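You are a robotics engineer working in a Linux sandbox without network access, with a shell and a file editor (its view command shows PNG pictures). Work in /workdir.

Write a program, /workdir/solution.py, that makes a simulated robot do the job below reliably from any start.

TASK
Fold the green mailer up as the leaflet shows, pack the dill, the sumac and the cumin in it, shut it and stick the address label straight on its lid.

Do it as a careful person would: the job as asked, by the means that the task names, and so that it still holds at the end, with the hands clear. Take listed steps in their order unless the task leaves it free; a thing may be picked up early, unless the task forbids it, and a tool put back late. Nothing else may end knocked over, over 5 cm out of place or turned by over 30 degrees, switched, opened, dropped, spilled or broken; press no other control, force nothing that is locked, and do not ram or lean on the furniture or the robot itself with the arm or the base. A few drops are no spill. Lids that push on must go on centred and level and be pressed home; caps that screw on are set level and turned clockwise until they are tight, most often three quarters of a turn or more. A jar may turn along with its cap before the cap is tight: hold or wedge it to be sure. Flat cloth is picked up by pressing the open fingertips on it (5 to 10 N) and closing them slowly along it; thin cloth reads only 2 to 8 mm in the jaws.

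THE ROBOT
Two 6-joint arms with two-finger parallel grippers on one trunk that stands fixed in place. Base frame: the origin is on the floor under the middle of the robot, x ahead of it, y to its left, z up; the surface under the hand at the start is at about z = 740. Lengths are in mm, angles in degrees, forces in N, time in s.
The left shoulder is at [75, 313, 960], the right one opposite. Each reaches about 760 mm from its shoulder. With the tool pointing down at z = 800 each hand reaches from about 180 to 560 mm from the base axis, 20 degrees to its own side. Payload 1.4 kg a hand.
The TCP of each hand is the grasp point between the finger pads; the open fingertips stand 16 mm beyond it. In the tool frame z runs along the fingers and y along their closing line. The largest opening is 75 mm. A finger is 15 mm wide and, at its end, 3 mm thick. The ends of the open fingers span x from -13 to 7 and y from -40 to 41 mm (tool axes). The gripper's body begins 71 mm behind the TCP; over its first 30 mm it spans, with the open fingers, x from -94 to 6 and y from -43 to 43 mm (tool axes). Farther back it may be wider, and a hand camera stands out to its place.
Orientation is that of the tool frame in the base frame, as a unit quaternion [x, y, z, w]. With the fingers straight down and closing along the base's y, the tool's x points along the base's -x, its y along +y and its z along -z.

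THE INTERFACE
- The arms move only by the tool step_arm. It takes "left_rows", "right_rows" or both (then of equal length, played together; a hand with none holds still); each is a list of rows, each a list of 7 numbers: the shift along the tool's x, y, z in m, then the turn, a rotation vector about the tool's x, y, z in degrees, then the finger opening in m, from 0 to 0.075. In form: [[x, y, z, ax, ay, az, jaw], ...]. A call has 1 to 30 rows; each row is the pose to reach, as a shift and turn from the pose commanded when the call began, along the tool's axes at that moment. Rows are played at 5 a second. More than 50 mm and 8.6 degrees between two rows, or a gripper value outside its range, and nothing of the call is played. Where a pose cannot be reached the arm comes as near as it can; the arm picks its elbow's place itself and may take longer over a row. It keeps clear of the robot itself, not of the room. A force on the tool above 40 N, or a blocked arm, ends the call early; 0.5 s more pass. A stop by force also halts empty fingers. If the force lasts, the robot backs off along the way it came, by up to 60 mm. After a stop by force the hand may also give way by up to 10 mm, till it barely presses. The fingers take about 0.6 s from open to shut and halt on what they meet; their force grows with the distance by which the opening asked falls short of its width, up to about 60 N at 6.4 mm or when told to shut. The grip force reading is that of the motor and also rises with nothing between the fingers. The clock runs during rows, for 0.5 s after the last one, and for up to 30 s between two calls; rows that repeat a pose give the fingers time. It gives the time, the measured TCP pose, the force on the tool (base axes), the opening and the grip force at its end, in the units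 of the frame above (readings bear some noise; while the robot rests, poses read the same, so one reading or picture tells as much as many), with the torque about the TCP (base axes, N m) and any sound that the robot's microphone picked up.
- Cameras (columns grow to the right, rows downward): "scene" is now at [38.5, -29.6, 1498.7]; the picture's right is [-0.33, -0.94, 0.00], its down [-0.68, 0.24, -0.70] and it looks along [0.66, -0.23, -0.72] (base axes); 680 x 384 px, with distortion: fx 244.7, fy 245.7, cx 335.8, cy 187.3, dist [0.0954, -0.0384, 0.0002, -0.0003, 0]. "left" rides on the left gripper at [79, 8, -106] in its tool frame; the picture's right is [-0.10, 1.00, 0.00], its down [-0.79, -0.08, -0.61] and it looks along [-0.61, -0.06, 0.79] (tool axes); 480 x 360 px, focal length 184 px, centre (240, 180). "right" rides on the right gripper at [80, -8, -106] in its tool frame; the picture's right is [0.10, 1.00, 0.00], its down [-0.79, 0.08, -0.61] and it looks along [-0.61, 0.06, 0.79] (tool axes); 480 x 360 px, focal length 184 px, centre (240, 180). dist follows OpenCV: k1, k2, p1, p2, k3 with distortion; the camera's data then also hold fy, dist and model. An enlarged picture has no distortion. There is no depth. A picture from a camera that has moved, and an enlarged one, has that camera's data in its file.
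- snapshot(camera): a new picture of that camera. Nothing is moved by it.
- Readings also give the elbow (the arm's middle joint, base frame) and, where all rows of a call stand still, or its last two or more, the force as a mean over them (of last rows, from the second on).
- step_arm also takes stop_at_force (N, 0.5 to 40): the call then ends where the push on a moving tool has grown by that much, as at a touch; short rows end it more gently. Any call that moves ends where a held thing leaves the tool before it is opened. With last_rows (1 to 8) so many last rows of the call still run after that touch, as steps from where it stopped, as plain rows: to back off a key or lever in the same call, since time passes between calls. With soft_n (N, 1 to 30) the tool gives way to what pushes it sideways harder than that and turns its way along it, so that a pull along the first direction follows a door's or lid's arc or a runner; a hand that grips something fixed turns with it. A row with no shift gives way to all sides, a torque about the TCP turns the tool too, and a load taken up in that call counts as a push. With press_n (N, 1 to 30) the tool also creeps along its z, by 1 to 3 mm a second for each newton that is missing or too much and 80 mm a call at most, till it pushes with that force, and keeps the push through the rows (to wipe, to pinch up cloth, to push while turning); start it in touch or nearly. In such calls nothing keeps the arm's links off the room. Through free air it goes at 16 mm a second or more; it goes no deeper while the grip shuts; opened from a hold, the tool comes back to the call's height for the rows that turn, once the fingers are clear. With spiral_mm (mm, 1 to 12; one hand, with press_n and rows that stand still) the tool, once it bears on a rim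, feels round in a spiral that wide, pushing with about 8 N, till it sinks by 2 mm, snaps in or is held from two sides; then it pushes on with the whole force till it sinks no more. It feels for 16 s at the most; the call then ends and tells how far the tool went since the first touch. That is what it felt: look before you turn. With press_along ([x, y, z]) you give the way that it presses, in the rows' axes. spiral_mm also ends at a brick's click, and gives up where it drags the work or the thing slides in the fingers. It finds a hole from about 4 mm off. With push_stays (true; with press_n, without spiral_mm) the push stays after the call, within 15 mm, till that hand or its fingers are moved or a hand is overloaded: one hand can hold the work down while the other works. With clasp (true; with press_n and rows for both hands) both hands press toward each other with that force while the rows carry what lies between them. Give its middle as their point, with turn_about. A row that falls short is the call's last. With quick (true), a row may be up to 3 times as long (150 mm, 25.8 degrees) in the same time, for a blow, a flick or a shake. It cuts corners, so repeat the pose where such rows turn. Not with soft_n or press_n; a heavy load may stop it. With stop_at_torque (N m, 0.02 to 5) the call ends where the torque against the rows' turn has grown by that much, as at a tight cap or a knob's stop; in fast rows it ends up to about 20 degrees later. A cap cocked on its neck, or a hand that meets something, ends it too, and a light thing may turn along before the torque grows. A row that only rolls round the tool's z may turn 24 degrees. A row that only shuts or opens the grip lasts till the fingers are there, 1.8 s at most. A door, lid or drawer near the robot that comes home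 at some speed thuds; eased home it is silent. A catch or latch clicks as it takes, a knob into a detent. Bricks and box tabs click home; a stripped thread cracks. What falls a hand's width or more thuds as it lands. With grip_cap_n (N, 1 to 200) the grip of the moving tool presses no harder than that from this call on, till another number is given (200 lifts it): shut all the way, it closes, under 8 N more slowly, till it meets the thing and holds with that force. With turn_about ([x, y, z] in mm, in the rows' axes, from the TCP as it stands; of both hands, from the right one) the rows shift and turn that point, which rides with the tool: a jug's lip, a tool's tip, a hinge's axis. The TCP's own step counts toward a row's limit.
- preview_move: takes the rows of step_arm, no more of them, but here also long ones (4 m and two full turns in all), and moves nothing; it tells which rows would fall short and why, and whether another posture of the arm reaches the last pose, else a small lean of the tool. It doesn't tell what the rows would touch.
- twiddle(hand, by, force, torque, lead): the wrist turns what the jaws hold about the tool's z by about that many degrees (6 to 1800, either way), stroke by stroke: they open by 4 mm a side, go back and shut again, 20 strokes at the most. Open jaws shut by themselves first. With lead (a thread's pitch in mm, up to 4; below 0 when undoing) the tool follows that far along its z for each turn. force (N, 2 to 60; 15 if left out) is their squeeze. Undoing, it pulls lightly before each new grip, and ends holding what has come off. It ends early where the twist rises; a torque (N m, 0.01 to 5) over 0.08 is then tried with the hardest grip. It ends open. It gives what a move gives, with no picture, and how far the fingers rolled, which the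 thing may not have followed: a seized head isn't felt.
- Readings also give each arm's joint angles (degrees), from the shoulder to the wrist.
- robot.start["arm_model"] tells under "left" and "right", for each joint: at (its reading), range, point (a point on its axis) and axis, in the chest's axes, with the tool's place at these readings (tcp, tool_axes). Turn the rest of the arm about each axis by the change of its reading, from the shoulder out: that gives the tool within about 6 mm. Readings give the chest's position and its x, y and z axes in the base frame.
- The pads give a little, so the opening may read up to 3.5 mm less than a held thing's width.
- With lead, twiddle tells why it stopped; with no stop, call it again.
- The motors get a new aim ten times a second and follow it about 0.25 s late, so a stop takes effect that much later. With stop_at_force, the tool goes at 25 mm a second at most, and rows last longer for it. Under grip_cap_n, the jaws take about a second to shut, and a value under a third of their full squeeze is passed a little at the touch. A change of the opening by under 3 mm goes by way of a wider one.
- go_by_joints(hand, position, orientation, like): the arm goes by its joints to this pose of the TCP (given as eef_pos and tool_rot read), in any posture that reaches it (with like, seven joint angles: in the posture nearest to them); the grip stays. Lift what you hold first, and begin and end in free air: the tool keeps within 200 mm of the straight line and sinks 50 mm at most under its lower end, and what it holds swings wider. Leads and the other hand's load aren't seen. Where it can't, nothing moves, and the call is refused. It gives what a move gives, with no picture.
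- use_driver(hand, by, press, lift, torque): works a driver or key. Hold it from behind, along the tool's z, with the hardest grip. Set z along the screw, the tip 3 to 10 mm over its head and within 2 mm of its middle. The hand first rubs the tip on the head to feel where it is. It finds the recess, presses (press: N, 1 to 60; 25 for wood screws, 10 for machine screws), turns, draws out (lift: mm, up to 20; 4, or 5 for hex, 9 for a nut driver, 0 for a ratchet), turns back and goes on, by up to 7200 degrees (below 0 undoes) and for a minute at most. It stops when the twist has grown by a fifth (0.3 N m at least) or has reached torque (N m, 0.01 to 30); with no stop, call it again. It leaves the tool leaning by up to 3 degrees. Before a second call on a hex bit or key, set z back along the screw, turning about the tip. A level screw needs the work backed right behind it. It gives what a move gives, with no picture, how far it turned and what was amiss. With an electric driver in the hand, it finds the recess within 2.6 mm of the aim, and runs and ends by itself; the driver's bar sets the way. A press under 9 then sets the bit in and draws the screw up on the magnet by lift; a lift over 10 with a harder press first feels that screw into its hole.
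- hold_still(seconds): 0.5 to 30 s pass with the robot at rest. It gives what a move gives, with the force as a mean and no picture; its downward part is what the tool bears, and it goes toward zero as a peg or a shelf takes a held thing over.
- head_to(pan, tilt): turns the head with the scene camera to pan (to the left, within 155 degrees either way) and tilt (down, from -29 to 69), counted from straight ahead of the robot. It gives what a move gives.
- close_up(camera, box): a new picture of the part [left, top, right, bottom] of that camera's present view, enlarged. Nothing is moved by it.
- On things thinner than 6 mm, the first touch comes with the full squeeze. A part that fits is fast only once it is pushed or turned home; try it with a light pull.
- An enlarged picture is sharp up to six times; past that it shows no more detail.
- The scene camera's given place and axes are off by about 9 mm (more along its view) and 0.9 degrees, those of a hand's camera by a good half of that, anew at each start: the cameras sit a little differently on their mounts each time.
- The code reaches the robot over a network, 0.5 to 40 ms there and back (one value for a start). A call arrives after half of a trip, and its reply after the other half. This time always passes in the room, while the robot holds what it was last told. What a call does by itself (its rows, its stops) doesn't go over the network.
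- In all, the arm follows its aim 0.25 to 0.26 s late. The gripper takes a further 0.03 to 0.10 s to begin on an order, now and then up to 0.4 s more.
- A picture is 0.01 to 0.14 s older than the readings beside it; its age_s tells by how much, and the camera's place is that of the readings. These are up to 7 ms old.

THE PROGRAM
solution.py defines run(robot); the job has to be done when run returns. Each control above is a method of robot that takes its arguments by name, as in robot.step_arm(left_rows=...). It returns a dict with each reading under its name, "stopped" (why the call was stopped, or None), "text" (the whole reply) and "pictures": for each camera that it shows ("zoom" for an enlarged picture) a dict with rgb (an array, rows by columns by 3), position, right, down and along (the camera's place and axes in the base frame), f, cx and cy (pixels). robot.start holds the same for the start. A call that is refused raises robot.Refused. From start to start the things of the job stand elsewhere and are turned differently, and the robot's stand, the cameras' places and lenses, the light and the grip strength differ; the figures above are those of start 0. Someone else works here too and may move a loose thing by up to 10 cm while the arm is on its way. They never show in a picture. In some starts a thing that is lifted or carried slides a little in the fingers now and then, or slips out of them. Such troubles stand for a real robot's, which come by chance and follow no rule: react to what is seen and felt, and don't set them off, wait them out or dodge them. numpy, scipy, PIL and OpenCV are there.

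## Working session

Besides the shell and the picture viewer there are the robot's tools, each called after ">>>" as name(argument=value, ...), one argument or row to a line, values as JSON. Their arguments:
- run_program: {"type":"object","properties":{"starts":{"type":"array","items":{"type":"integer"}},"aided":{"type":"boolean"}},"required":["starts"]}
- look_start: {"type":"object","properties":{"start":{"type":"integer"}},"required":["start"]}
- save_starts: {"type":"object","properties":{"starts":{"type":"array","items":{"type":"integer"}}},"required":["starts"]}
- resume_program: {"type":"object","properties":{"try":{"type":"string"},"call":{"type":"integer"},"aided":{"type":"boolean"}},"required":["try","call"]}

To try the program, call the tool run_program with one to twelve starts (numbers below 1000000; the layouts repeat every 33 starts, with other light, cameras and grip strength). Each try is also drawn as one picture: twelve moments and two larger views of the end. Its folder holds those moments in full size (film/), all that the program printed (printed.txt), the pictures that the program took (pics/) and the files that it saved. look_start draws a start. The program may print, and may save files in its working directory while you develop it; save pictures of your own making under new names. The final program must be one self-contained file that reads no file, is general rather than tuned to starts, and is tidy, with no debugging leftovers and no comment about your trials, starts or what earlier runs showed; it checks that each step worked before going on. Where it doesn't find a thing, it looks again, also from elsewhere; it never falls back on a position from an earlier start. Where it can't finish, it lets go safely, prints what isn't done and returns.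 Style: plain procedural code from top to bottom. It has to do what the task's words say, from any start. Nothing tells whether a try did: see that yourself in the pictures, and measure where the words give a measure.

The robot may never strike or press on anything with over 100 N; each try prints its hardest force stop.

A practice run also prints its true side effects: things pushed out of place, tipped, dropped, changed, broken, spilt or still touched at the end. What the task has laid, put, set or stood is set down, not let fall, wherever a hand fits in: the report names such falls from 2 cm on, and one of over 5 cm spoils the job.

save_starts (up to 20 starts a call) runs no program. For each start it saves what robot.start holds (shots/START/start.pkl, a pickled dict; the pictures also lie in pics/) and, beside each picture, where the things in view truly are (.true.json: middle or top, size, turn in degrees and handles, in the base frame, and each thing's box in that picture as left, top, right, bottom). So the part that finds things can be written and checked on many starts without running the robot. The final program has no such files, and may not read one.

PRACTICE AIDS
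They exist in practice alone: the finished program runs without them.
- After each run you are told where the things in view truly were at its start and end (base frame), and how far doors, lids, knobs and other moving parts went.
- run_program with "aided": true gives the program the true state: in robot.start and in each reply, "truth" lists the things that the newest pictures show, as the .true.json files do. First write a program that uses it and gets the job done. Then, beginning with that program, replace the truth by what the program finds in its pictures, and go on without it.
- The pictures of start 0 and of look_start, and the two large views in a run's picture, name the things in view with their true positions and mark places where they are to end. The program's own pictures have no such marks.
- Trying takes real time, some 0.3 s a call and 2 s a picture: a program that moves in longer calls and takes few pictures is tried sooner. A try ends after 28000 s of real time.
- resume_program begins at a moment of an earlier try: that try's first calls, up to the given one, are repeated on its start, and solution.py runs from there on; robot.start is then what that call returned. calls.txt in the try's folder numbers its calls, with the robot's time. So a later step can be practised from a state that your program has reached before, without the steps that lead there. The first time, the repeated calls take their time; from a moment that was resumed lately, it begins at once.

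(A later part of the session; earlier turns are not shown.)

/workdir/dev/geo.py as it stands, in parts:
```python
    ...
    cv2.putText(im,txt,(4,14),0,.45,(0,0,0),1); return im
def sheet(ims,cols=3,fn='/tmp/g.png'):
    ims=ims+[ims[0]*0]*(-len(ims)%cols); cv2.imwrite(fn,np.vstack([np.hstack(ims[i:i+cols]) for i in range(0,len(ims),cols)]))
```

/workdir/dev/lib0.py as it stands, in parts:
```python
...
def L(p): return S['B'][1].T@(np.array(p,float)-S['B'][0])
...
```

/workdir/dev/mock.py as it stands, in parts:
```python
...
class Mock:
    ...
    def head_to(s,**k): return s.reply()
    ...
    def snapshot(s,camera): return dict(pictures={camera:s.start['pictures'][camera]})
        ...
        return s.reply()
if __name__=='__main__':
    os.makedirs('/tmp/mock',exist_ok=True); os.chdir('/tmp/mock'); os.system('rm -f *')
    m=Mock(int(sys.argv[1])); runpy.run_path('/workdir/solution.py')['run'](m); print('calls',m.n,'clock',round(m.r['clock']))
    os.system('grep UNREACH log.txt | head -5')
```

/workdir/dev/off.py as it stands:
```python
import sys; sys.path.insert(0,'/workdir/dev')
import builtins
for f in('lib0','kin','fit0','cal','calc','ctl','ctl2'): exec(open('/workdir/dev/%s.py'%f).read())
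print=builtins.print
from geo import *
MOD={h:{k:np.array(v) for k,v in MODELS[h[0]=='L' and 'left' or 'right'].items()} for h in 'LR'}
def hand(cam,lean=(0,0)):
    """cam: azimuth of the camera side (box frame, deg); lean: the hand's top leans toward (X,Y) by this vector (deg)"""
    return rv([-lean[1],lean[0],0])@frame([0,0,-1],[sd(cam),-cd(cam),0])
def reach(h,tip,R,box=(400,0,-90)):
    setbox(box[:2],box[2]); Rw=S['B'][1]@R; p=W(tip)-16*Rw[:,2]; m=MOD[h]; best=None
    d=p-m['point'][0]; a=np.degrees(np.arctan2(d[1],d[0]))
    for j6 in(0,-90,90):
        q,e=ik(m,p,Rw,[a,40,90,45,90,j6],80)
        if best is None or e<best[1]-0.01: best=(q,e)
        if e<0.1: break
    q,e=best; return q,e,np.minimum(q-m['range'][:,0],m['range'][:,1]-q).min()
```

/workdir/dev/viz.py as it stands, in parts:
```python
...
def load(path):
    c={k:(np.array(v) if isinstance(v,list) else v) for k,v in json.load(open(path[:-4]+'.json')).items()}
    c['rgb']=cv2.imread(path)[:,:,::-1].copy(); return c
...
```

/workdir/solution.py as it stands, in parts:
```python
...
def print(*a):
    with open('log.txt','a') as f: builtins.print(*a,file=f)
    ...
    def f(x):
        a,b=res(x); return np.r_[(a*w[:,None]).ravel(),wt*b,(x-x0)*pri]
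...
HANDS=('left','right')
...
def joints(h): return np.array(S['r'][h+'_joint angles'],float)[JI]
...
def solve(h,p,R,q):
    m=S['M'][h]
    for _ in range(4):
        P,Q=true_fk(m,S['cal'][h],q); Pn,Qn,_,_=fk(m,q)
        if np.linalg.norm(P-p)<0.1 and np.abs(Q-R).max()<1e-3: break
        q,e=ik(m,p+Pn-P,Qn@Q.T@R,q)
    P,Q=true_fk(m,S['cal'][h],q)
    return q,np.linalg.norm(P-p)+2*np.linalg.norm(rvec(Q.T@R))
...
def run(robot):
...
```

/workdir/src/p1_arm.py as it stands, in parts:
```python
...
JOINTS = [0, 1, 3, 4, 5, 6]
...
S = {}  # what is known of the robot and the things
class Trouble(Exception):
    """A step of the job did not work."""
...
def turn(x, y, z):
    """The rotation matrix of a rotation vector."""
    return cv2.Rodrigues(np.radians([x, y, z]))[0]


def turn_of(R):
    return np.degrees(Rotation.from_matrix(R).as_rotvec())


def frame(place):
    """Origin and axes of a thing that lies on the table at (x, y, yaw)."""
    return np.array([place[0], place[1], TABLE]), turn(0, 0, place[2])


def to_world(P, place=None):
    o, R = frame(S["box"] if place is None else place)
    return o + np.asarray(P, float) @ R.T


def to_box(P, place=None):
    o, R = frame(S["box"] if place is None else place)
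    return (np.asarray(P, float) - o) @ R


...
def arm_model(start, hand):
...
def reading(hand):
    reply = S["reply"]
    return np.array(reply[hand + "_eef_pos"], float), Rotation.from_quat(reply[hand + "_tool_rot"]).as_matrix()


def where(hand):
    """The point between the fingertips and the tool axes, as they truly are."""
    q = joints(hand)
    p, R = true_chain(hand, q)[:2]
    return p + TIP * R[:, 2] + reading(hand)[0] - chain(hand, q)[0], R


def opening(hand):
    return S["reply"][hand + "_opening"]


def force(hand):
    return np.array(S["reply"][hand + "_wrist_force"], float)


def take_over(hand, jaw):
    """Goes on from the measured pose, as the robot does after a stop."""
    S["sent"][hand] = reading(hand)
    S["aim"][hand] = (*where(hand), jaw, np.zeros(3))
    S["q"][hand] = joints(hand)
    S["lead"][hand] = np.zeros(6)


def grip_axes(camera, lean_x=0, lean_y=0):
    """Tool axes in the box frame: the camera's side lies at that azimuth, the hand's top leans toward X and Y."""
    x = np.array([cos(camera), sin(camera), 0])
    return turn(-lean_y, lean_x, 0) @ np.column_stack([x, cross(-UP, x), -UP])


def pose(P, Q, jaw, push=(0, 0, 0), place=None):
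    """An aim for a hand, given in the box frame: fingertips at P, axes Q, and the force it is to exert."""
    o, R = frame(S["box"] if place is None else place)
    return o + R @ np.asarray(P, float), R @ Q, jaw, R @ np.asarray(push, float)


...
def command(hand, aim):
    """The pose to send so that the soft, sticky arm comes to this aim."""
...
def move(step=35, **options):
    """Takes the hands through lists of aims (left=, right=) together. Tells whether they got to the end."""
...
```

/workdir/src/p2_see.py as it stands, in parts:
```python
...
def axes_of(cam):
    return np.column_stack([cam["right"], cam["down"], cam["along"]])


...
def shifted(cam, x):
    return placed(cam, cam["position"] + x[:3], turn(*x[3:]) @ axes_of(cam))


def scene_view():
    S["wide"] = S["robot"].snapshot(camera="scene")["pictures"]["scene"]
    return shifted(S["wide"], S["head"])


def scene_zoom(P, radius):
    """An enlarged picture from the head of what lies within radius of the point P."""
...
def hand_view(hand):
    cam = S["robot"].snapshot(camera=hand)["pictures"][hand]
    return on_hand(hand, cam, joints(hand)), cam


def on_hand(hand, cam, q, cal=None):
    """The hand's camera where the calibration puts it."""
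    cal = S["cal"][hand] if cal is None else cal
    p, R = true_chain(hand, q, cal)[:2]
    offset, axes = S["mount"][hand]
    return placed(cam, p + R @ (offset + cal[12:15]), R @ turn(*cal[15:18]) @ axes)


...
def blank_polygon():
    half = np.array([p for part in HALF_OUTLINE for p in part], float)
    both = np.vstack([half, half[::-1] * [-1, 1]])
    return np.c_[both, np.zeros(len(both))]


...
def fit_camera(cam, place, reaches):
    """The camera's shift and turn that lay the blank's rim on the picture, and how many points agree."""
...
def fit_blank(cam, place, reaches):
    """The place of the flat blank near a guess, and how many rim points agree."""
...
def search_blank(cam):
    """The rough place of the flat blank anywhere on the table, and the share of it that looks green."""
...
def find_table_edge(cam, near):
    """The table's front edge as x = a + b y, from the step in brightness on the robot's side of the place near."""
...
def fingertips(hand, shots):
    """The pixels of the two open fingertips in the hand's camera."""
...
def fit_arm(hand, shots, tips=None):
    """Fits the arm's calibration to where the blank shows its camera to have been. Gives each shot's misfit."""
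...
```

View /workdir/runs/004_start1/pics/003_zoom.png

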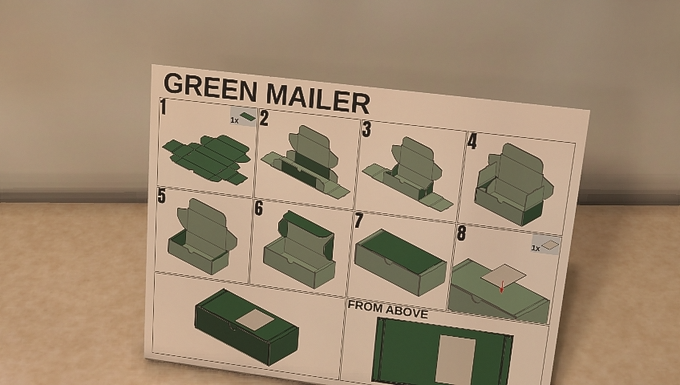

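```bash
cd /workdir; sed -n '/^def run/,$p' runs/009_start19/solution.py; sed -n '/^def angs/,/^def look/p;/^def rebox/,+12p' dev/ctl.py; python3 - <<'E'
import pickle
s=pickle.load(open('shots/27/start.pkl','rb'))
print(s.keys()); print(s['arm_model']['left']['range'])
for k in range(33):
    s=pickle.load(open('shots/%d/start.pkl'%k,'rb')); print(k,s['left_eef_pos'],s['right_eef_pos'],s['chest position'],s['head pan, tilt']) if k%4==0 else 0
E
```

```text
def run(robot):
    init(robot)
    m=truth('green mailer'); setbox(m['centre'],m['yaw'])
    S['r']=robot.head_to(pan=0, tilt=62)
    M={h:arm_model(robot.start,h) for h in('left','right')}
    rng=np.random.default_rng(1)
    park={'left':np.array([280,450,950.]),'right':np.array([280,-420,970.])}
    play({h:line(h,park[h],DOWN,step=45) for h in park})
    data=[]
    c=look([0,60,0],125); data.append(('scene',c,None))
    for h in('left','right'):
        sg=1 if h=='left' else -1
        n=0
        while n<20:
            q0=np.array(S['r'][h+'_joint angles'])[JI]
            z=unit([sg*rng.uniform(-0.3,0.9),rng.uniform(-0.4,0.7),-1]); a=rng.uniform(-100,100)
            R=bf(z,[-cd(a),-sd(a),0])
            tip=np.array([rng.uniform(-110,110)-sg*30,rng.uniform(-60,130),rng.uniform(60,130)])
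            p=tcp(tip,R); q,e=ik(M[h],p,R,q0)
            if e>0.5 or (q<M[h]['range'][:,0]+5).any() or (q>M[h]['range'][:,1]-5).any() or q[2]<25: continue
            cam=p+R@[80,0,-106]; al=R@[-0.61,0,0.79]
            if al[2]>-0.55 or cam[2]<850: continue
            hit=L(cam+al*(740-cam[2])/al[2])
            if abs(hit[0])>130 or abs(hit[1]-40)>120: continue
            a=line(h,p,R,step=40)
            qq=q0; bad=False
            for pp,RR,_ in a:
                qq,e=ik(M[h],pp,RR,qq)
                if e>1 or qq[2]<20: bad=True
            if bad: continue
            play({h:a+[a[-1]]*4}); n+=1
            r=robot.snapshot(camera=h)
            data.append((h,r['pictures'][h],{k:v for k,v in S['r'].items() if k.startswith(h)}))
        go(h,park[h],DOWN,step=45)
    pickle.dump((data,M,S['B']),open('cal.pkl','wb'))
def angs(tag=''):
    d=truth(); m=d.get('green mailer')
    print('     ',tag,m and (L(m['centre'])[:2].round(0).tolist(),m['centre'][2]-741,m['yaw'],m['tilt']),' '.join(''.join(w[0] for w in k.split())+'=%g'%v['now'] for k,v in d.items() if 'now' in v and abs(v['now'])>0.4))
import time
def low(R,jaw=0):
    c=[(x,y,16) for x in(-7,5) for y in(-jaw/2-3,jaw/2+3)]
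    return min((R@(np.array(p)-[0,0,16]))[2] for p in c)
def bias(h,off=(0,0,16)):
    p,R=S['aim'][h]; return L(p+R@np.array(off,float))-tipat(h,off)
def nudge(h,d,n=1,R=None,jaw=None,**kw):
    p,Q=S['aim'][h]; return play({h:line(h,p+Wd(d),R,jaw,n=n)},**kw)
def ang(name):
    t=truth(name); return t['now'] if t else None
def rebox():
def rebox():
    m=truth('green mailer'); setbox(m['centre'],m['yaw'])
    m=truth('green mailer'); setbox(m['centre'],m['yaw'])
def rel(h,ds,jaw=None):
def rel(h,ds,jaw=None):
    p,Q=S['aim'][h]; j=S['jaw'][h] if jaw is None else jaw
    p,Q=S['aim'][h]; j=S['jaw'][h] if jaw is None else jaw
    return [(p+Wd(d),Q,j) for d in ds]
    return [(p+Wd(d),Q,j) for d in ds]
def pinch(P,u,phi,jaw,cam):
def pinch(P,u,phi,jaw,cam):
    # P: inner finger tip (box), u: unit dir from inner finger to the free edge, phi: roll up
    # P: inner finger tip (box), u: unit dir from inner finger to the free edge, phi: roll up
    u=np.array(u,float); Z=np.array([0,0,1.]); e=u*cd(phi)+Z*sd(phi); z=-Z*cd(phi)+u*sd(phi)
    u=np.array(u,float); Z=np.array([0,0,1.]); e=u*cd(phi)+Z*sd(phi); z=-Z*cd(phi)+u*sd(phi)
    R=bf(z,e)
    R=bf(z,e)
    if R[:,0]@Wd(cam)<0: R=bf(z,-e)
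    if R[:,0]@Wd(cam)<0: R=bf(z,-e)
    return (W(np.array(P)+e*jaw/2)-16*R[:,2],R,jaw)
    return (W(np.array(P)+e*jaw/2)-16*R[:,2],R,jaw)
def goto(h,*poses,step=30):
def goto(h,*poses,step=30):
    cur=(*S['aim'][h],S['jaw'][h]); out=[]
    cur=(*S['aim'][h],S['jaw'][h]); out=[]
    for p in poses: out+=seg(cur,p,step); cur=p
    return out
def rp(h,u,tag=''):
    p,R=meas(h); r=S['r']; j=r[h+'_opening']; y=R[:,1]*np.sign(R[:,1]@Wd(u))
    t=p+16*R[:,2]
    print(tag,'t',r['clock'],'in',L(t-y*j/2),'out',L(t+y*j/2),'F',S['B'][1].T@np.array(r[h+'_wrist_force']),'op',j,'g',r[h+'_grip_force'])
    angs()
def hb(cam,lx=0,ly=0):
    return S['B'][1]@rv([-ly,lx,0])@frame([0,0,-1],[sd(cam),-cd(cam),0])
def fp(P,R,j,side,x=0):
    """pose with the inner tip edge of the finger on `side` (box direction) at P"""
    s=np.sign(R[:,1]@Wd(side)); return (W(P)-R@[x,s*j/2,16],R,j)
def rf(h,side,x=0,tag=''):
    p,R=meas(h); r=S['r']; j=r[h+'_opening']; s=np.sign(R[:,1]@Wd(side)); pc,Rc=S['aim'][h]
    print(tag,h[0],'t',r['clock'],'f',L(p+R@[x,s*j/2,16]),'cmd',L(pc+Rc@[x,s*S['jaw'][h]/2,16]),'F',S['B'][1].T@np.array(r[h+'_wrist_force']),'op',j,'g',r[h+'_grip_force'])
def lean(R,ax,a): return rv(Wd(ax)*a)@R
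def fine(h,pose,n=3,tol=0.7):
    for _ in range(n):
        p,R=meas(h); e=pose[0]+16*pose[1][:,2]-p-16*R[:,2]
        if np.abs(e).max()<tol: break
        a,Q=S['aim'][h]; play({h:line(h,a+e)})
    return S['aim'][h][0]-pose[0]
def sh(pose,b): return (pose[0]+b,*pose[1:])
dict_keys(['stopped', 'text', 'clock', 'left_eef_pos', 'left_tool_rot', 'left_wrist_force', 'left_torque', 'left_opening', 'left_grip_force', 'left_joint angles', 'left_elbow', 'right_eef_pos', 'right_tool_rot', 'right_wrist_force', 'right_torque', 'right_opening', 'right_grip_force', 'right_joint angles', 'right_elbow', 'chest position', 'chest axes', 'head pan, tilt', 'pictures', 'arm_model'])
[[-148.0, 173.0], [-88.0, 118.0], [0.0, 0.0], [2.0, 175.0], [-88.0, 88.0], [2.0, 178.0], [-118.0, 118.0]]
0 [237.1, 483.3, 1007.1] [322.8, -90.9, 956.8] [0.0, -0.0, 960.2] [-19.3, 45.8]
4 [246.9, 477.7, 1027.2] [324.6, -82.6, 957.2] [0.1, -0.2, 960.0] [-2.0, 55.8]
8 [358.1, 359.6, 956.6] [273.5, 4.1, 978.5] [0.1, 0.0, 960.0] [13.1, 53.0]
12 [187.2, 526.5, 987.8] [303.9, -377.5, 954.7] [-0.1, 0.0, 959.9] [20.4, 49.5]
16 [301.4, 554.3, 956.6] [320.1, -99.5, 957.0] [0.0, 0.1, 959.9] [-11.3, 50.1]
20 [284.4, 569.0, 957.0] [261.6, -81.8, 986.1] [0.2, -0.0, 960.0] [-16.8, 61.2]
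24 [241.1, 484.6, 991.1] [265.2, -65.5, 991.0] [0.2, -0.0, 960.2] [-18.5, 54.6]
28 [340.3, 257.5, 1019.7] [289.6, -411.3, 953.4] [-0.2, -0.1, 959.9] [-2.7, 60.3]
32 [208.8, 507.1, 1017.2] [294.8, -401.1, 956.0] [0.0, 0.1, 959.8] [1.9, 57.3]
```

```bash
cd /workdir; mkdir -p src && cat > src/aids.py <<'E'


# ---------------------------------------------------------------- practice aids (not in the final program)
import pickle, base64, zlib, builtins, time as _time
np.set_printoptions(precision=1, suppress=True, linewidth=220)
DEV = dict(calls=0, truth={}, t0=_time.process_time())


def log(*a):
    with open('log.txt', 'a') as f:
        builtins.print(*[round(float(x), 1) if isinstance(x, (float, np.floating)) else x for x in a], file=f)


class Counted:
    def __init__(self, robot):
        self.r = robot; self.start = robot.start; self.Refused = robot.Refused
        self.keep(robot.start)

    def keep(self, reply):
        t = reply.get('truth')
        if t:
            t = t['things'] if isinstance(t, dict) else t
            DEV['fresh'] = {x['name'] for x in t}
            DEV['truth'].update({x['name']: x for x in t})

    def __getattr__(self, name):
        def call(**k):
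            try:
                reply = getattr(self.r, name)(**k)
            except self.Refused as e:
                log('REFUSED', name, str(e)[:200]); raise
            DEV['calls'] += 1
            self.keep(reply)
            for line in reply.get('text', '').split('\n'):
                if name in ('step_arm', 'hold_still') and line and not line.startswith(('clock', 'left_', 'right_', 'chest', 'head', 'left joints', 'right joints', 'stops so far', 'truth')):
                    log('  #%d TEXT' % DEV['calls'], line[:200])
            return reply
        return call


def note_miss(hand, tip, q, miss):
    if miss > 1.5 and DEV.get('lastmiss') != DEV['calls']:
        DEV['lastmiss'] = DEV['calls']
        log('UNREACH', hand, to_box(tip), q, miss)


def note_reply(reply):
    if reply['stopped']:
        log('  #%d STOPPED' % DEV['calls'], reply['stopped'])


def note_picture(reply):
    pass


def short(name):
    n = name.replace('green mailer ', '')
    return {'lid': 'lid', 'tuck flap': 'tuck', 'left lid wing': 'lwg', 'right lid wing': 'rwg'}.get(n) or ''.join(w[0] for w in n.split())


def true_angles():
    return {short(k): v['now'] for k, v in DEV['truth'].items() if 'now' in v}


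def true_box():
    m = DEV['truth'].get('green mailer')
    return m and np.array([*m['centre'][:2], m['yaw']])


def angs(tag=''):
    m = DEV['truth'].get('green mailer')
    if not m:
        return
    off = true_box() - S['box'] - S.get('dev_off', 0)
    log('    ', tag, 'box', true_box(), 'z%g tilt%g' % (m['centre'][2] - 741, m['tilt']), 'off', np.r_[turn(0, 0, -S['box'][2])[:2, :2] @ off[:2], off[2]],
        ' '.join('%s=%g%s' % (short(k), v['now'], '' if k in DEV['fresh'] else '?') for k, v in DEV['truth'].items() if 'now' in v and abs(v['now']) > 0.6))


def rq(tag, *hands):
    B = frame(S['box'])[1]
    for h in hands:
        tip, R = where(h); aim = S['aim'][h]
        log('#%d t%.0f' % (DEV['calls'], S['reply']['clock']), tag, h[0].upper(), 'tip', to_box(tip), 'err', B.T @ (tip - aim[0]), 'rot', (B.T @ turn_of(R @ aim[1].T)).round(0),
            'F', (B.T @ force(h)).round(0), 'op', opening(h), 'g%.0f' % S['reply'][h + '_grip_force'])
    angs()


def peek(P=(0, 20, 40), radius=110):
    scene_zoom(to_world(P), radius)


def hpeek(hand):
    S['robot'].snapshot(camera=hand)


def mark(name):
    state = {k: v for k, v in S.items() if k != 'robot'}
    state['wide'] = dict(state['wide'], rgb=np.zeros_like(state['wide']['rgb']))
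    state['reply'] = {k: v for k, v in state['reply'].items() if k not in ('pictures', 'truth', 'text')}
    pickle.dump((DEV['calls'], base64.b64encode(zlib.compress(pickle.dumps((state, DEV['truth'])))).decode()), open('mark_%s.pkl' % name, 'wb'))
    log('=== MARK', name, 'call', DEV['calls'], 't', S['reply']['clock'], 'cpu %.0f' % (_time.process_time() - DEV['t0']))


def dev_run(robot, stages, resume=None):
    if resume:
        DEV['calls'] = resume[0]
        state, DEV['truth'] = pickle.loads(zlib.decompress(base64.b64decode(resume[1])))
        DEV['fresh'] = set()
        S.update(state)
    S['robot'] = Counted(robot)
    try:
        for stage in stages:
            stage()
            mark(stage.__name__)
    except Trouble as t:
        log('TROUBLE', t); angs(); peek()
    except Exception:
        import traceback; log(traceback.format_exc()[-900:])
E
cat > dev/build.py <<'E'
"""build.py stage1,stage2,... [run folder prefix:mark]  -> solution.py (dev build)"""
import sys,glob,pickle,py_compile,os
os.chdir('/workdir')
src=''.join(open(f).read() for f in sorted(glob.glob('src/p[0-8]*.py')))+open('src/aids.py').read()
if os.path.exists('src/x.py'): src+='\n\n'+open('src/x.py').read()
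res=None
if len(sys.argv)>2:
    d,m=sys.argv[2].split(':'); d=sorted(glob.glob('runs/%s*'%d))[-1]; res=pickle.load(open('%s/mark_%s.pkl'%(d,m),'rb'))
    print('resume try',d.split('/')[1],'call',res[0])
st=sys.argv[1]
if '..' in st or st=='all':
    ns={}; exec(src,ns); names=[f.__name__ for f in ns['STEPS']]
    out=[]
    for s in st.split(','):
        if s=='all': out+=names
        elif '..' in s:
            a,b=s.split('..'); out+=names[names.index(a) if a else 0:names.index(b)+1 if b else None]
        else: out.append(s)
    st=','.join(out)
src+='\n\ndef run(robot):\n    dev_run(robot, [%s], %r)\n'%(st,res)
open('solution.py','w').write(src); py_compile.compile('solution.py'); os.system('date')
E
cat > /tmp/t1.py <<'E'
import sys,pickle,time
exec(open('/workdir/src/p1_arm.py').read()+open('/workdir/src/p2_see.py').read()+open('/workdir/src/aids.py').read())
for st in(19,27):
    data,M,B=pickle.load(open('/workdir/runs/009_start%d/cal.pkl'%st,'rb'))
    start=pickle.load(open('/workdir/shots/%d/start.pkl'%st,'rb'))
    S['model']={h:arm_model(start,h) for h in HANDS}; S['cal']={h:np.r_[np.zeros(18),.4,0,0] for h in HANDS}; S['mount']={}
    S['reply']=start
    for h in HANDS:
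        p,R=reading(h); c=start['pictures'][h]; S['mount'][h]=(R.T@(c['position']-p),R.T@axes_of(c))
    S['box']=np.array([B[0][0],B[0][1],np.degrees(np.arctan2(B[1][1,0],B[1][0,0]))])
    c=data[0][1]; pl,n=fit_blank(c,S['box'],(30,15,6,3)); x,n2=fit_camera(c,pl,(4,3)); print('scene',pl-S['box'],n,x,n2)
    for h in HANDS:
        shots=[]; t=time.time()
        for hh,c,r in data:
            if hh!=h: continue
            q=np.array(r[h+'_joint angles'])[JOINTS]; g=on_hand(h,c,q)
            x,n=fit_camera(g,S['box'],(40,25,12,6,3,3) if len(shots)<3 else (14,8,4,3))
            print(n,x.round(0),end=' ')
            if n>40:
                shots.append((c,q,shifted(g,x))); e=fit_arm(h,shots)
            if len(shots)==12: break
        e=fit_arm(h,shots,fingertips(h,shots)); print('\n',h,e,S['cal'][h],time.time()-t)
E
python3 /tmp/t1.py; cat dev/calc.py | head -c 1500
```

```text
scene [-2.8 -7.4 -0.1] 95 [  4.1  -3.6 -12.3   0.4  -0.   -0.1] 242
149 [  6.   2. -16.   4.   3.  -1.] 134 [ 1. -2.  1. -0. -0.  0.] 197 [ 4.  2. -4. -0. -0.  0.] 130 [ 1.  1. -2.  0.  0. -0.] 159 [-3.  1.  1. -0. -0.  0.] 130 [ 1.  1.  0. -0.  0. -0.] 134 [ 1.  3.  0. -0. -0.  0.] 155 [-1.  1. -1. -0.  0.  0.] 174 [ 1. -2. -0. -0.  0. -0.] 142 [ 2.  2.  0. -0. -0.  0.] 140 [ 0. -0. -0.  0.  0. -0.] 152 [ 0.  0. -0.  0.  0. -0.] 
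 left [1.3 1.2 1.3 1.2 1.3 1.2 2.5 1.6 1.4 2.7 1.  1.6] [-0.5  1.3 -0.2  4.7  0.1 -1.5 14.7 -3.1 -3.6  0.3 -1.1  0.1 -2.   1.   6.8 -0.  -0.5  0.1  0.2  0.3  0.2] 2.4944865703582764
147 [ 6. -3. -5. -1. -0.  2.] 145 [-7.  7. -0.  1. -1. -1.] 126 [ 1.  1. -1.  0.  0. -0.] 197 [ 1.  4.  2.  0. -0. -0.] 120 [ 0.  2. -0.  0. -0.  0.] 88 [-0. -0. -1.  0.  0. -0.] 142 [-0. -1. -0. -0.  0.  0.] 155 [-1.  2. -1. -0. -0.  0.] 159 [ 0.  0.  0. -0.  0. -0.] 123 [-0. -1.  0. -0. -0. -0.] 175 [-0.  1.  0. -0. -0.  0.] 125 [-3.  1.  1. -0. -0.  0.] 
 right [1.9 1.8 1.2 1.7 1.2 1.6 0.6 2.1 1.4 1.3 0.6 2.4] [ 0.3  0.8 -0.   0.7 -0.4 -1.4  4.9 -2.4 -0.9 -0.1 -0.9  0.  -4.3  6.   2.4  0.5 -0.3 -0.3  0.2  0.2  0.5] 2.557473659515381
scene [ 8.3 -4.7 -0.5] 92 [ 11.5  -4.5 -11.1   0.1   0.4   0.1] 242
158 [13.  1. -4. -0.  3.  5.] 183 [ 0.  6. -2. -0.  0. -0.] 147 [ 1.  1. -1. -0. -0.  0.] 211 [-1.  1. -2. -0. -0.  0.] 138 [ 3.  1.  0. -0.  0.  0.] 135 [ 2.  0.  2. -0. -0.  0.] 177 [ 1.  2.  1. -0. -0.  0.] 193 [-1. -1.  0. -0. -0. -0.] 156 [-1. -0. -1.  0.  0.  0.] 151 [ 1. -0. -0.  0.  0.  0.] 140 [ 0. -0. -1.  0.  0. -0.] 136 [ 0.  1. -0. -0.  0.  0.] 
 left [1.7 1.4 1.2 1.2 1.3 0.9 2.5 1.  0.4 0.9 1.8 1.4] [-0.7  0.5  0.2  1.  -2.4  4.2  4.6  4.9  1.2  0.5 -0.3  0.1 -0.9 -0.   7.9 -0.  -0.4 -0.3  0.2  0.2  0.2] 3.4655890464782715
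141 [ 7. -6. -7. -2.  2.  0.] 199 [ 4.  3. -1.  1. -1. -1.] 114 [ -9.  -3. -10.  -2.   3.   0.] 168 [ 1.  1. 10.  0. -1. -0.] 160 [ 5.  3.  4.  0. -0.  0.] 179 [ 3.  6.  3.  0. -0. -0.] 98 [ 1.  0.  1. -0.  0.  0.] 197 [ 1.  6.  1.  1. -0.  0.] 153 [ 1.  0.  3.  0. -0.  0.] 185 [-0.  1.  0. -0.  0.  0.] 128 [-1.  1. -0. -0.  0.  0.] 155 [ 1.  2.  1. -0. -0. -0.] 
 right [ 2.6  1.8 23.8  2.   1.3  2.2  1.9  1.8  1.7  0.9  1.1  1.5] [-0.2  0.4 -0.3  2.6 -0.4  0.7  7.7 -1.4 -2.  -0.  -0.2 -0.  -2.8 -1.5  1.6  0.4  0.1 -0.2  0.5  0.3  0.2] 3.476087808609009
CAL={(19, 'left'): [[-0.5236, 1.3383, -0.3143, 4.6257, 0.1496, -1.6114, 13.5691, -3.2947, -2.6482, 0.3532, -0.9881, 0.0618, -2.2514, 1.6123, 6.9067, 0.0271, -0.4846, 0.1466, 0.1656, 0.4362, 0.2326], [76.8991, 9.3881, -99.6223], [[-0.1016, -0.7813, -0.6158], [0.9948, -0.08, -0.0626], [-0.0004, -0.619, 0.7854]]], (19, 'right'): [[0.3332, 0.7581, -0.0093, 0.7192, -0.3152, -1.3402, 5.7042, -2.3549, 0.1146, -0.134, -0.7384, 0.037, -3.9895, 5.7032, 2.6342, 0.4517, -0.3801, -0.3513, 0.2055, 0.3696, 0.3864], [76.0553, -2.3029, -102.6388], [[0.1022, -0.782, -0.6148], [0.9947, 0.0859, 0.056], [0.009, -0.6173, 0.7867]]], (27, 'left'): [[-0.6787, 0.5289, 0.2326, 0.9099, -2.3877, 4.2043, 4.0829, 5.1419, 1.2176, 0.5078, -0.3168, 0.0766, -1.276, -0.4854, 8.0318, -0.1201, -0.3786, -0.4225, 0.1883, 0.3957, 0.4319], [77.8751, 7.1578, -98.4894], [[-0.0901, -0.784, -0.6142], [0.9959, -0.0724, -0.0538], [-0.0023, -0.6166, 0.7873]]], (27, 'right'): [[-0.1505, 0.6517, -0.2428, 2.5152, -0.4578, 0.6706, 9.5028, -2.1327, -2.2123, 0.001, -0.5024, -0.0167, -2.2194, -0.6535, 1.2955, 0.3896, 0.1753, -0.0059, 0.4484, 0.3147, 0.1265], [77.7404, -8.7997, -103.7627], [[0.0971, -0.789, -0.6067], [0.9952, 0.0816, 0.0532], [0.0075, -0.609, 0.7932]]]}
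MODELS={'left': {'at': [13.68, 9.92, 89.54, 80.07, 89.52, 13.13], 'range': [[-148.0, 173.0], [-88.0, 118.0], [2.0, 175.0], [-88.0, 88.0], [2.0, 178.0], [-118.0, 118.0]], 'point': [[60.1, 300.2, 919.1], [79.5, 295.4, 960.0], [123.7, 284.7, 1220.1], [368.1, 225.2, 123
```

```bash
cd /workdir; cat > /tmp/lay.py <<'E'
import sys,pickle,json
exec(open('/workdir/src/p1_arm.py').read()+open('/workdir/src/p2_see.py').read()+open('/workdir/src/aids.py').read())
ims=[]; L={}
for st in range(33):
    s=pickle.load(open('/workdir/shots/%d/start.pkl'%st,'rb')); T={}
    for c in('scene','left','right'):
        T.update({t['name']:t for t in json.load(open('/workdir/shots/%d/pics/000_%s.true.json'%(st,c)))['things']})
    cam=s['pictures']['scene']; m=T.get('green mailer')
    pl=np.array([*m['centre'][:2],m['yaw']]) if m else search_blank(cam)[0]
    e,_=find_table_edge(cam,pl); L[st]=dict(place=pl,edge=e,T=T)
    im=np.full((200,320,3),235,np.uint8); uv=lambda P:np.round(np.c_[160-P[:,1]/4.2,200-(P[:,0]-130)/4.2]).astype(np.int32)
    cv2.fillPoly(im,[uv(to_world(blank_polygon(),pl))],(60,160,60))
    cv2.line(im,*map(tuple,uv(np.array([[e[0]+e[1]*y,y] for y in(-700,700)])).tolist()),(0,0,0))
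    for k,t in T.items():
        if 'mailer' in k or 'size' not in t or 'centre' not in t: continue
        a,b=t['size'][:2]; P=to_world(np.array([[x*a/2,y*b/2,0] for x,y in((1,1),(1,-1),(-1,-1),(-1,1))]),[*t['centre'][:2],t['yaw']])
        cv2.polylines(im,[uv(P)],True,(200,0,0) if 'feeder' in k else (0,0,200))
    cv2.putText(im,'%d e%.0f'%(st,e[0]),(2,12),0,.45,(0,0,0)); cv2.rectangle(im,(0,0),(319,199),(0,0,0)); ims.append(im)
pickle.dump(L,open('/workdir/dev/layouts.pkl','wb'))
ims+=[ims[0]*0]*2
cv2.imwrite('/tmp/g.png',np.vstack([np.hstack(ims[i:i+5]) for i in range(0,35,5)]))
print({k for l in L.values() for k in l['T'] if 'mailer' not in k})
E
python3 /tmp/lay.py
```

```text
{'dill', 'label feeder', 'address label', 'cumin', 'white parcel board', 'sumac'}
```

View /tmp/g.png

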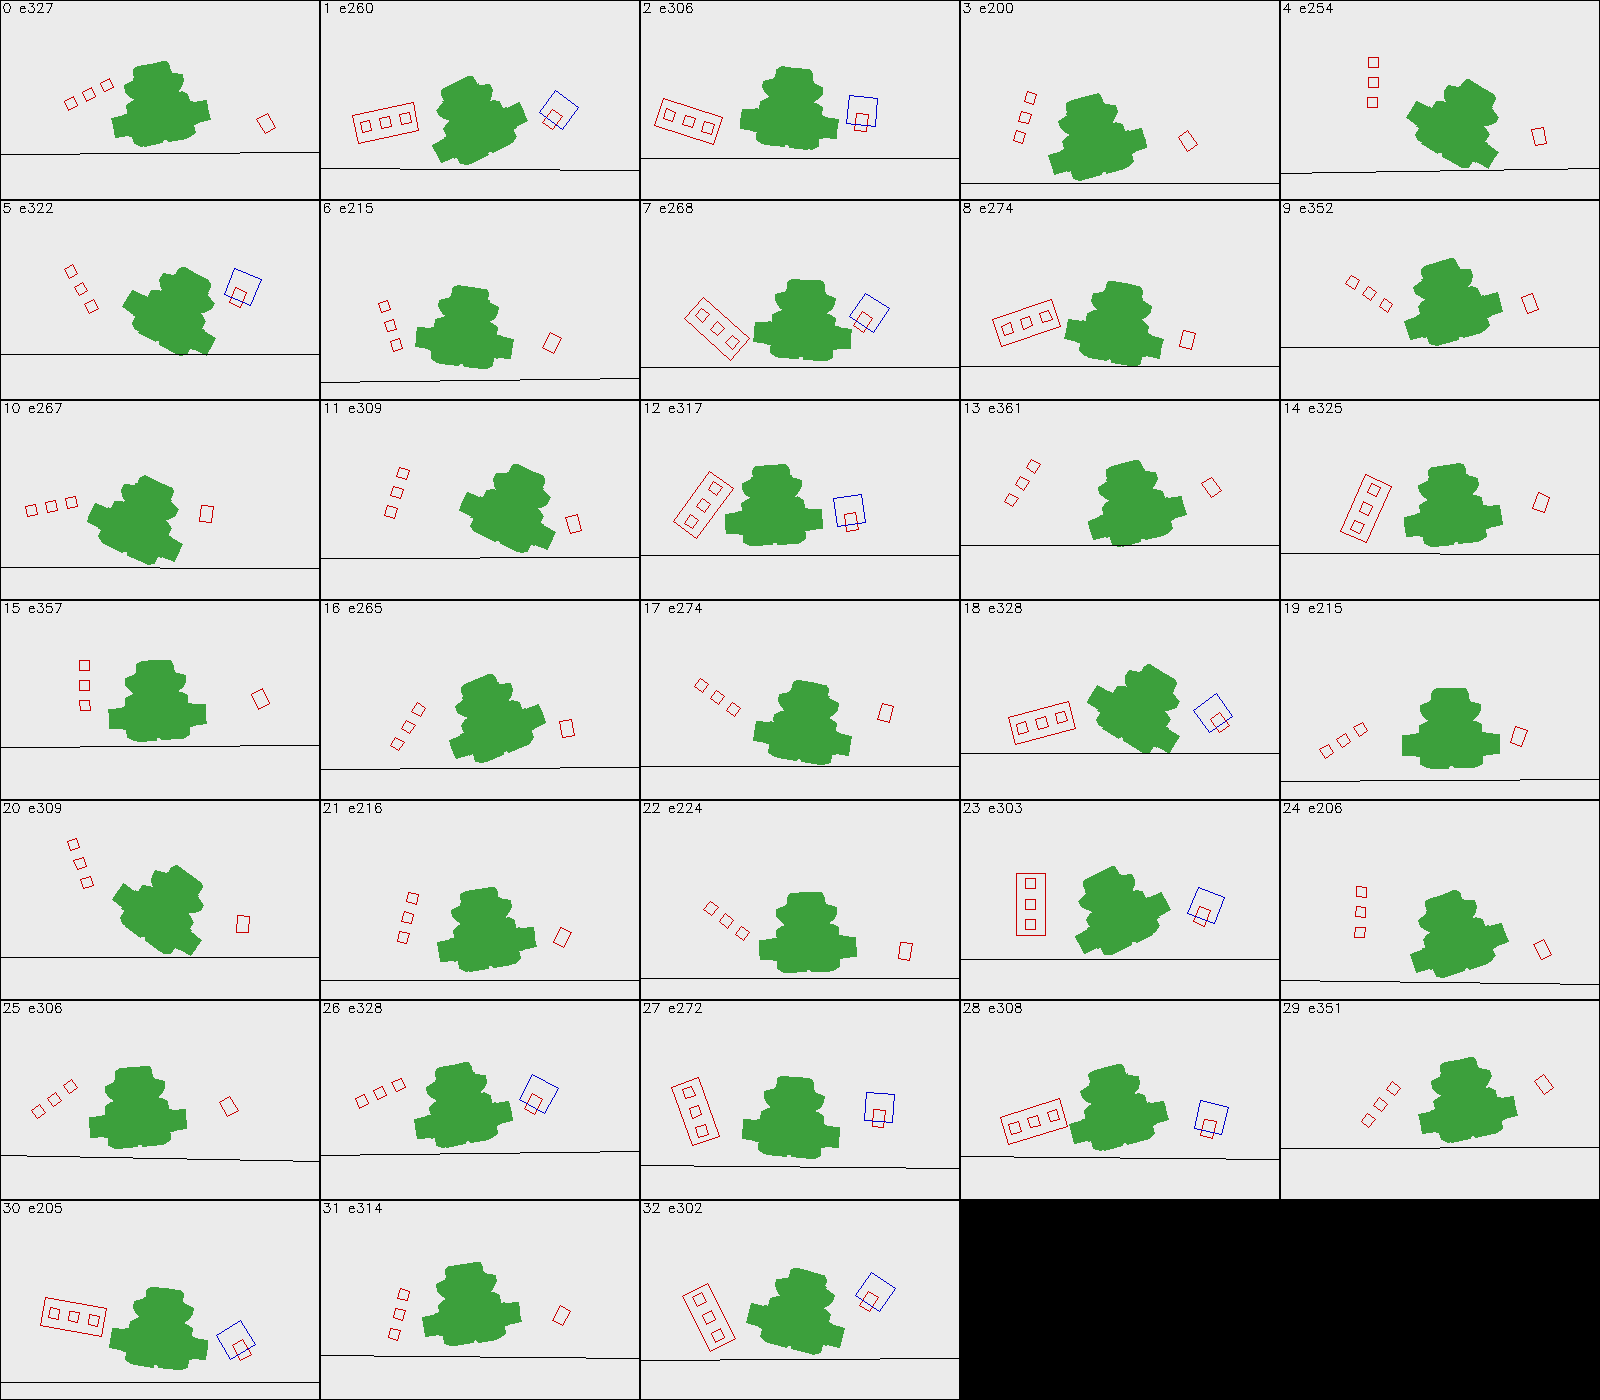

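```bash
cd /workdir; cat > src/p4_ready.py <<'E'


# ---------------------------------------------------------------- getting ready

SIDE = {LEFT: -1, RIGHT: 1}
SQUARE = turn(0, 0, -90)
SURVEY = [(0, 10, 0, 60, 30, 120), (-45, 20, -10, 40, -10, 90), (-90, 0, -15, 0, 0, 70), (-130, 15, -10, -50, 0, 80),
          (-90, 45, 0, 30, 10, 90), (-90, 55, -10, -40, 60, 90), (-45, 0, -30, 0, 40, 80), (0, 0, -35, 40, 20, 80),
          (0, 35, 0, 120, 40, 80), (20, 20, -20, 100, 120, 70), (50, 15, 0, 60, 80, 80), (0, 0, 15, 40, -40, 70)]


def own_axes(hand, camera, lean_out=0, lean_y=0):
    """Tool axes in the box frame, given as for the right hand and mirrored for the left."""
    return grip_axes(camera if hand == RIGHT else 180 - camera, SIDE[hand] * lean_out, lean_y)


def parked(hand, jaw=75):
    return np.array([290, -SIDE[hand] * 400, 930.0]), SQUARE @ own_axes(hand, -40), jaw, np.zeros(3)


def settle(hand):
    """Sends the arm by its joints to its aim, so that the commanded pose is known exactly."""
    p, R = command(hand, S["aim"][hand])
    S["reply"] = S["robot"].go_by_joints(hand=hand, position=p.tolist(),
                                         orientation=Rotation.from_matrix(R).as_quat().tolist())
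    S["sent"][hand] = p, R


def wake_up():
    start = S["robot"].start
    S.update(reply=start, head=np.zeros(6), box=np.array([400, 0, -90.0]),
             model={}, cal={}, mount={}, sent={}, aim={}, q={}, lead={})
    for hand in HANDS:
        S["model"][hand] = arm_model(start, hand)
        S["cal"][hand] = np.r_[np.zeros(18), 0.4, 0, 0]
        (p, R), cam = reading(hand), start["pictures"][hand]
        S["mount"][hand] = R.T @ (cam["position"] - p), R.T @ axes_of(cam)
        take_over(hand, 75)
    S["reply"] = S["robot"].head_to(pan=0, tilt=62)
    move(step=45, left=[parked(LEFT)], right=[parked(RIGHT)])
    for hand in HANDS:
        settle(hand)


def find_flat_blank():
    cam = scene_view()
    place, share = search_blank(cam)
    if share < 0.4:
        raise Trouble("the flat mailer was not found")
    S["box"] = fit_blank(cam, place, (8, 4, 3))[0]
    zoom = scene_zoom(to_world([0, 60, 0]), 200)
    S["box"] = fit_blank(zoom, S["box"], (20, 10, 5, 3))[0]
    return zoom


def survey():
    """Finds the blank, and sets the head's camera right by the blank's known size."""
    zoom = find_flat_blank()
    S["head"] = S["head"] + fit_camera(zoom, S["box"], (6, 4, 3))[0]
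    S["edge"] = find_table_edge(shifted(S["wide"], S["head"]), S["box"])[0]
    note_frame()


def calibration_shot(hand, shots):
    cam, raw = hand_view(hand)
    x, agree = fit_camera(cam, S["box"], (40, 25, 12, 6, 3, 3) if len(shots) < 4 else (18, 10, 5, 3))
    log(hand, agree, x, "dq", joints(hand) - S["q"][hand], "lead", S["lead"][hand])
    if agree > 60:
        shots.append((raw, joints(hand), shifted(cam, x)))
        fit_arm(hand, shots)


def finish_calibration(hand, shots):
    misfit = fit_arm(hand, shots, fingertips(hand, shots))
    log(hand, misfit, S["cal"][hand])


def calibrate_arms():
    """Each hand looks at the blank from many sides, which shows where its readings are off."""
    middle = np.array([np.clip(S["box"][0], 385, 430), np.clip(S["box"][1], -60, 60), -90])
    for hand in HANDS:
        shots = []
        for camera, lean_out, lean_y, x, y, z in SURVEY:
            aim = pose([SIDE[hand] * x, y, z], own_axes(hand, camera, lean_out, lean_y), 75, place=middle)
            if solve(hand, aim[0], aim[1], S["q"][hand])[1] < 1:
                move(step=45, **{hand: [aim, aim]})
                calibration_shot(hand, shots)
        finish_calibration(hand, shots)
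        move(step=45, **{hand: [parked(hand)]})
E
cat > src/p5_fold.py <<'E'


# ---------------------------------------------------------------- folding

def fingertip(P, Q, push=(0, 0, 0), place=None):
    """An aim that puts the lowest corner of the shut fingertips at the height of P."""
    corners = np.array([(x, y, 0) for x in (-7, 5) for y in (-3, 3)]) @ Q.T
    return pose(np.asarray(P, float) - corners[:, 2].min() * UP, Q, 0, push, place)


def drag_aim(hand, place, z, push):
    P = to_world([SIDE[hand] * 122, 0, z], place)
    Q = own_axes(hand, 0, 12, -np.clip((P[0] - 390) / 8, 0, 22))
    return fingertip([0, 0, z], Q, SQUARE.T @ push, [P[0], P[1], -90])


def drag(goal):
    """Slides the blank over the table with both hands' fingertips pressed on its side walls."""
    start, none, down = S["box"], np.zeros(3), -9 * UP
    move(**{hand: [drag_aim(hand, start, z, none) for z in (110, 14)] for hand in HANDS})
    rq("over", *HANDS)
    move(step=6, **{hand: [drag_aim(hand, start, CARD, none), drag_aim(hand, start, CARD, down)] for hand in HANDS})
    rq("down", *HANDS)
    path = {}
    for hand in HANDS:
        way = drag_aim(hand, goal, CARD, none)[0] - drag_aim(hand, start, CARD, none)[0]
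        pull = 3 * way / max(np.linalg.norm(way), 3)
        path[hand] = [drag_aim(hand, start + (goal - start) * t, CARD, down + pull) for t in np.linspace(0, 1, 5)]
        path[hand] += [drag_aim(hand, goal, CARD, down + pull)] * 2
    move(step=10, **path)
    rq("dragged", *HANDS)
    S["box"] = np.array(goal, float)
    move(step=20, **{hand: [drag_aim(hand, goal, CARD, down), drag_aim(hand, goal, CARD + 3, none),
                            drag_aim(hand, goal, 60, none)] for hand in HANDS})
    rq("off", *HANDS)


def locate_flat():
    zoom = scene_zoom(to_world([0, 60, 0]), 200)
    S["box"], agree = fit_blank(zoom, S["box"], (40, 20, 10, 5, 3))
    log("located", S["box"], agree); angs()


def square_blank():
    """Lays the blank square to the robot, with its front wall over the table's edge."""
    y = np.clip(S["box"][1], -40, 40)
    edge = S["edge"][0] + S["edge"][1] * y
    goal = np.array([max(min(edge + 68, 345), edge + 20), y, -90 - np.degrees(S["edge"][1])])
    log("edge", S["edge"], "goal", goal)
    drag(goal)
    locate_flat()


STEPS = [wake_up, survey, calibrate_arms, square_blank]
E
cat >> src/aids.py <<'E'


def note_frame():
    t = true_box()
    if t is not None:
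        S['dev_frame'] = (t, S['box'].copy())
    log('frame', S['box'], 'true', t, 'head', S['head'], 'edge', S['edge'][0], S['edge'][1] * 57)


def mine(P):
    t, m = S['dev_frame']
    return to_world(to_box(P, t), m)


def true_place():
    t = true_box()
    return np.r_[mine([t[0], t[1], TABLE])[:2], t[2] - S['dev_frame'][0][2] + S['dev_frame'][1][2]]
E
python3 - <<'E'
s=open('/workdir/src/aids.py').read()
s=s.replace("off = true_box() - S['box'] - S.get('dev_off', 0)","off = true_place() - S['box']").replace("    if not m:\n        return\n","    if not m or 'dev_frame' not in S:\n        return\n")
s=s.replace("'box', true_box(),","'box', true_place(),")
s=s.replace("    state['wide'] = dict(","    if 'wide' in state: state['wide'] = dict(")
open('/workdir/src/aids.py','w').write(s)
E
cat > dev/mock2.py <<'E'
"""dry run of the dev build on a kinematic stand-in: mock2.py start [start ...]"""
import sys
src=open('/workdir/dev/mock.py').read().split("if __name__")[0]; exec(src)
LAY=pickle.load(open('/workdir/dev/layouts.pkl','rb'))
class M2(Mock):
    def go_by_joints(s,hand,position,orientation): s.c[hand]=(np.array(position),Rot.from_quat(orientation).as_matrix()); return s.reply()
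os.makedirs('/tmp/mock',exist_ok=True); os.chdir('/tmp/mock')
for st in map(int,sys.argv[1:]):
    os.system('rm -f *'); ns={}; exec(open('/workdir/solution.py').read(),ns); m=M2(st); del m.start['truth']; m.r.pop('truth'); Z=ns['S']
    def survey(): Z['box']=LAY[st]['place'].astype(float); Z['edge']=np.array([LAY[st]['edge'][0],0.]); Z['wide']=m.start['pictures']['scene']
    def nop(*a,**k): pass
    ns['survey']=survey
    for k in('calibration_shot','finish_calibration','locate_flat','locate','rq','peek','hpeek','trim'): ns[k]=nop
    def mark(name): print('  --',name,m.n) if len(sys.argv)==2 else 0
    ns['mark']=mark
    if os.path.exists('/workdir/dev/mockx.py'): exec(open('/workdir/dev/mockx.py').read())
    print('START',st); ns['run'](m); print('calls',m.n,'clock',round(m.r['clock']),flush=True)
    os.system('grep -A12 -E "Traceback|File " log.txt | tail -12; grep -E "UNREACH|TROUBLE" log.txt | head -8')
E
python3 dev/build.py all; time python3 dev/mock2.py 27 19 3 13 5 18 30
```

```text
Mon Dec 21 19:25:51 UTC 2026
START 27
calls 31 clock 72
START 19
calls 31 clock 72
START 3
calls 31 clock 72
START 13
calls 29 clock 69
START 5
calls 30 clock 73
START 18
calls 29 clock 71
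START 30
calls 31 clock 72
real	0m13.176s
user	0m13.223s
sys	0m0.107s
```

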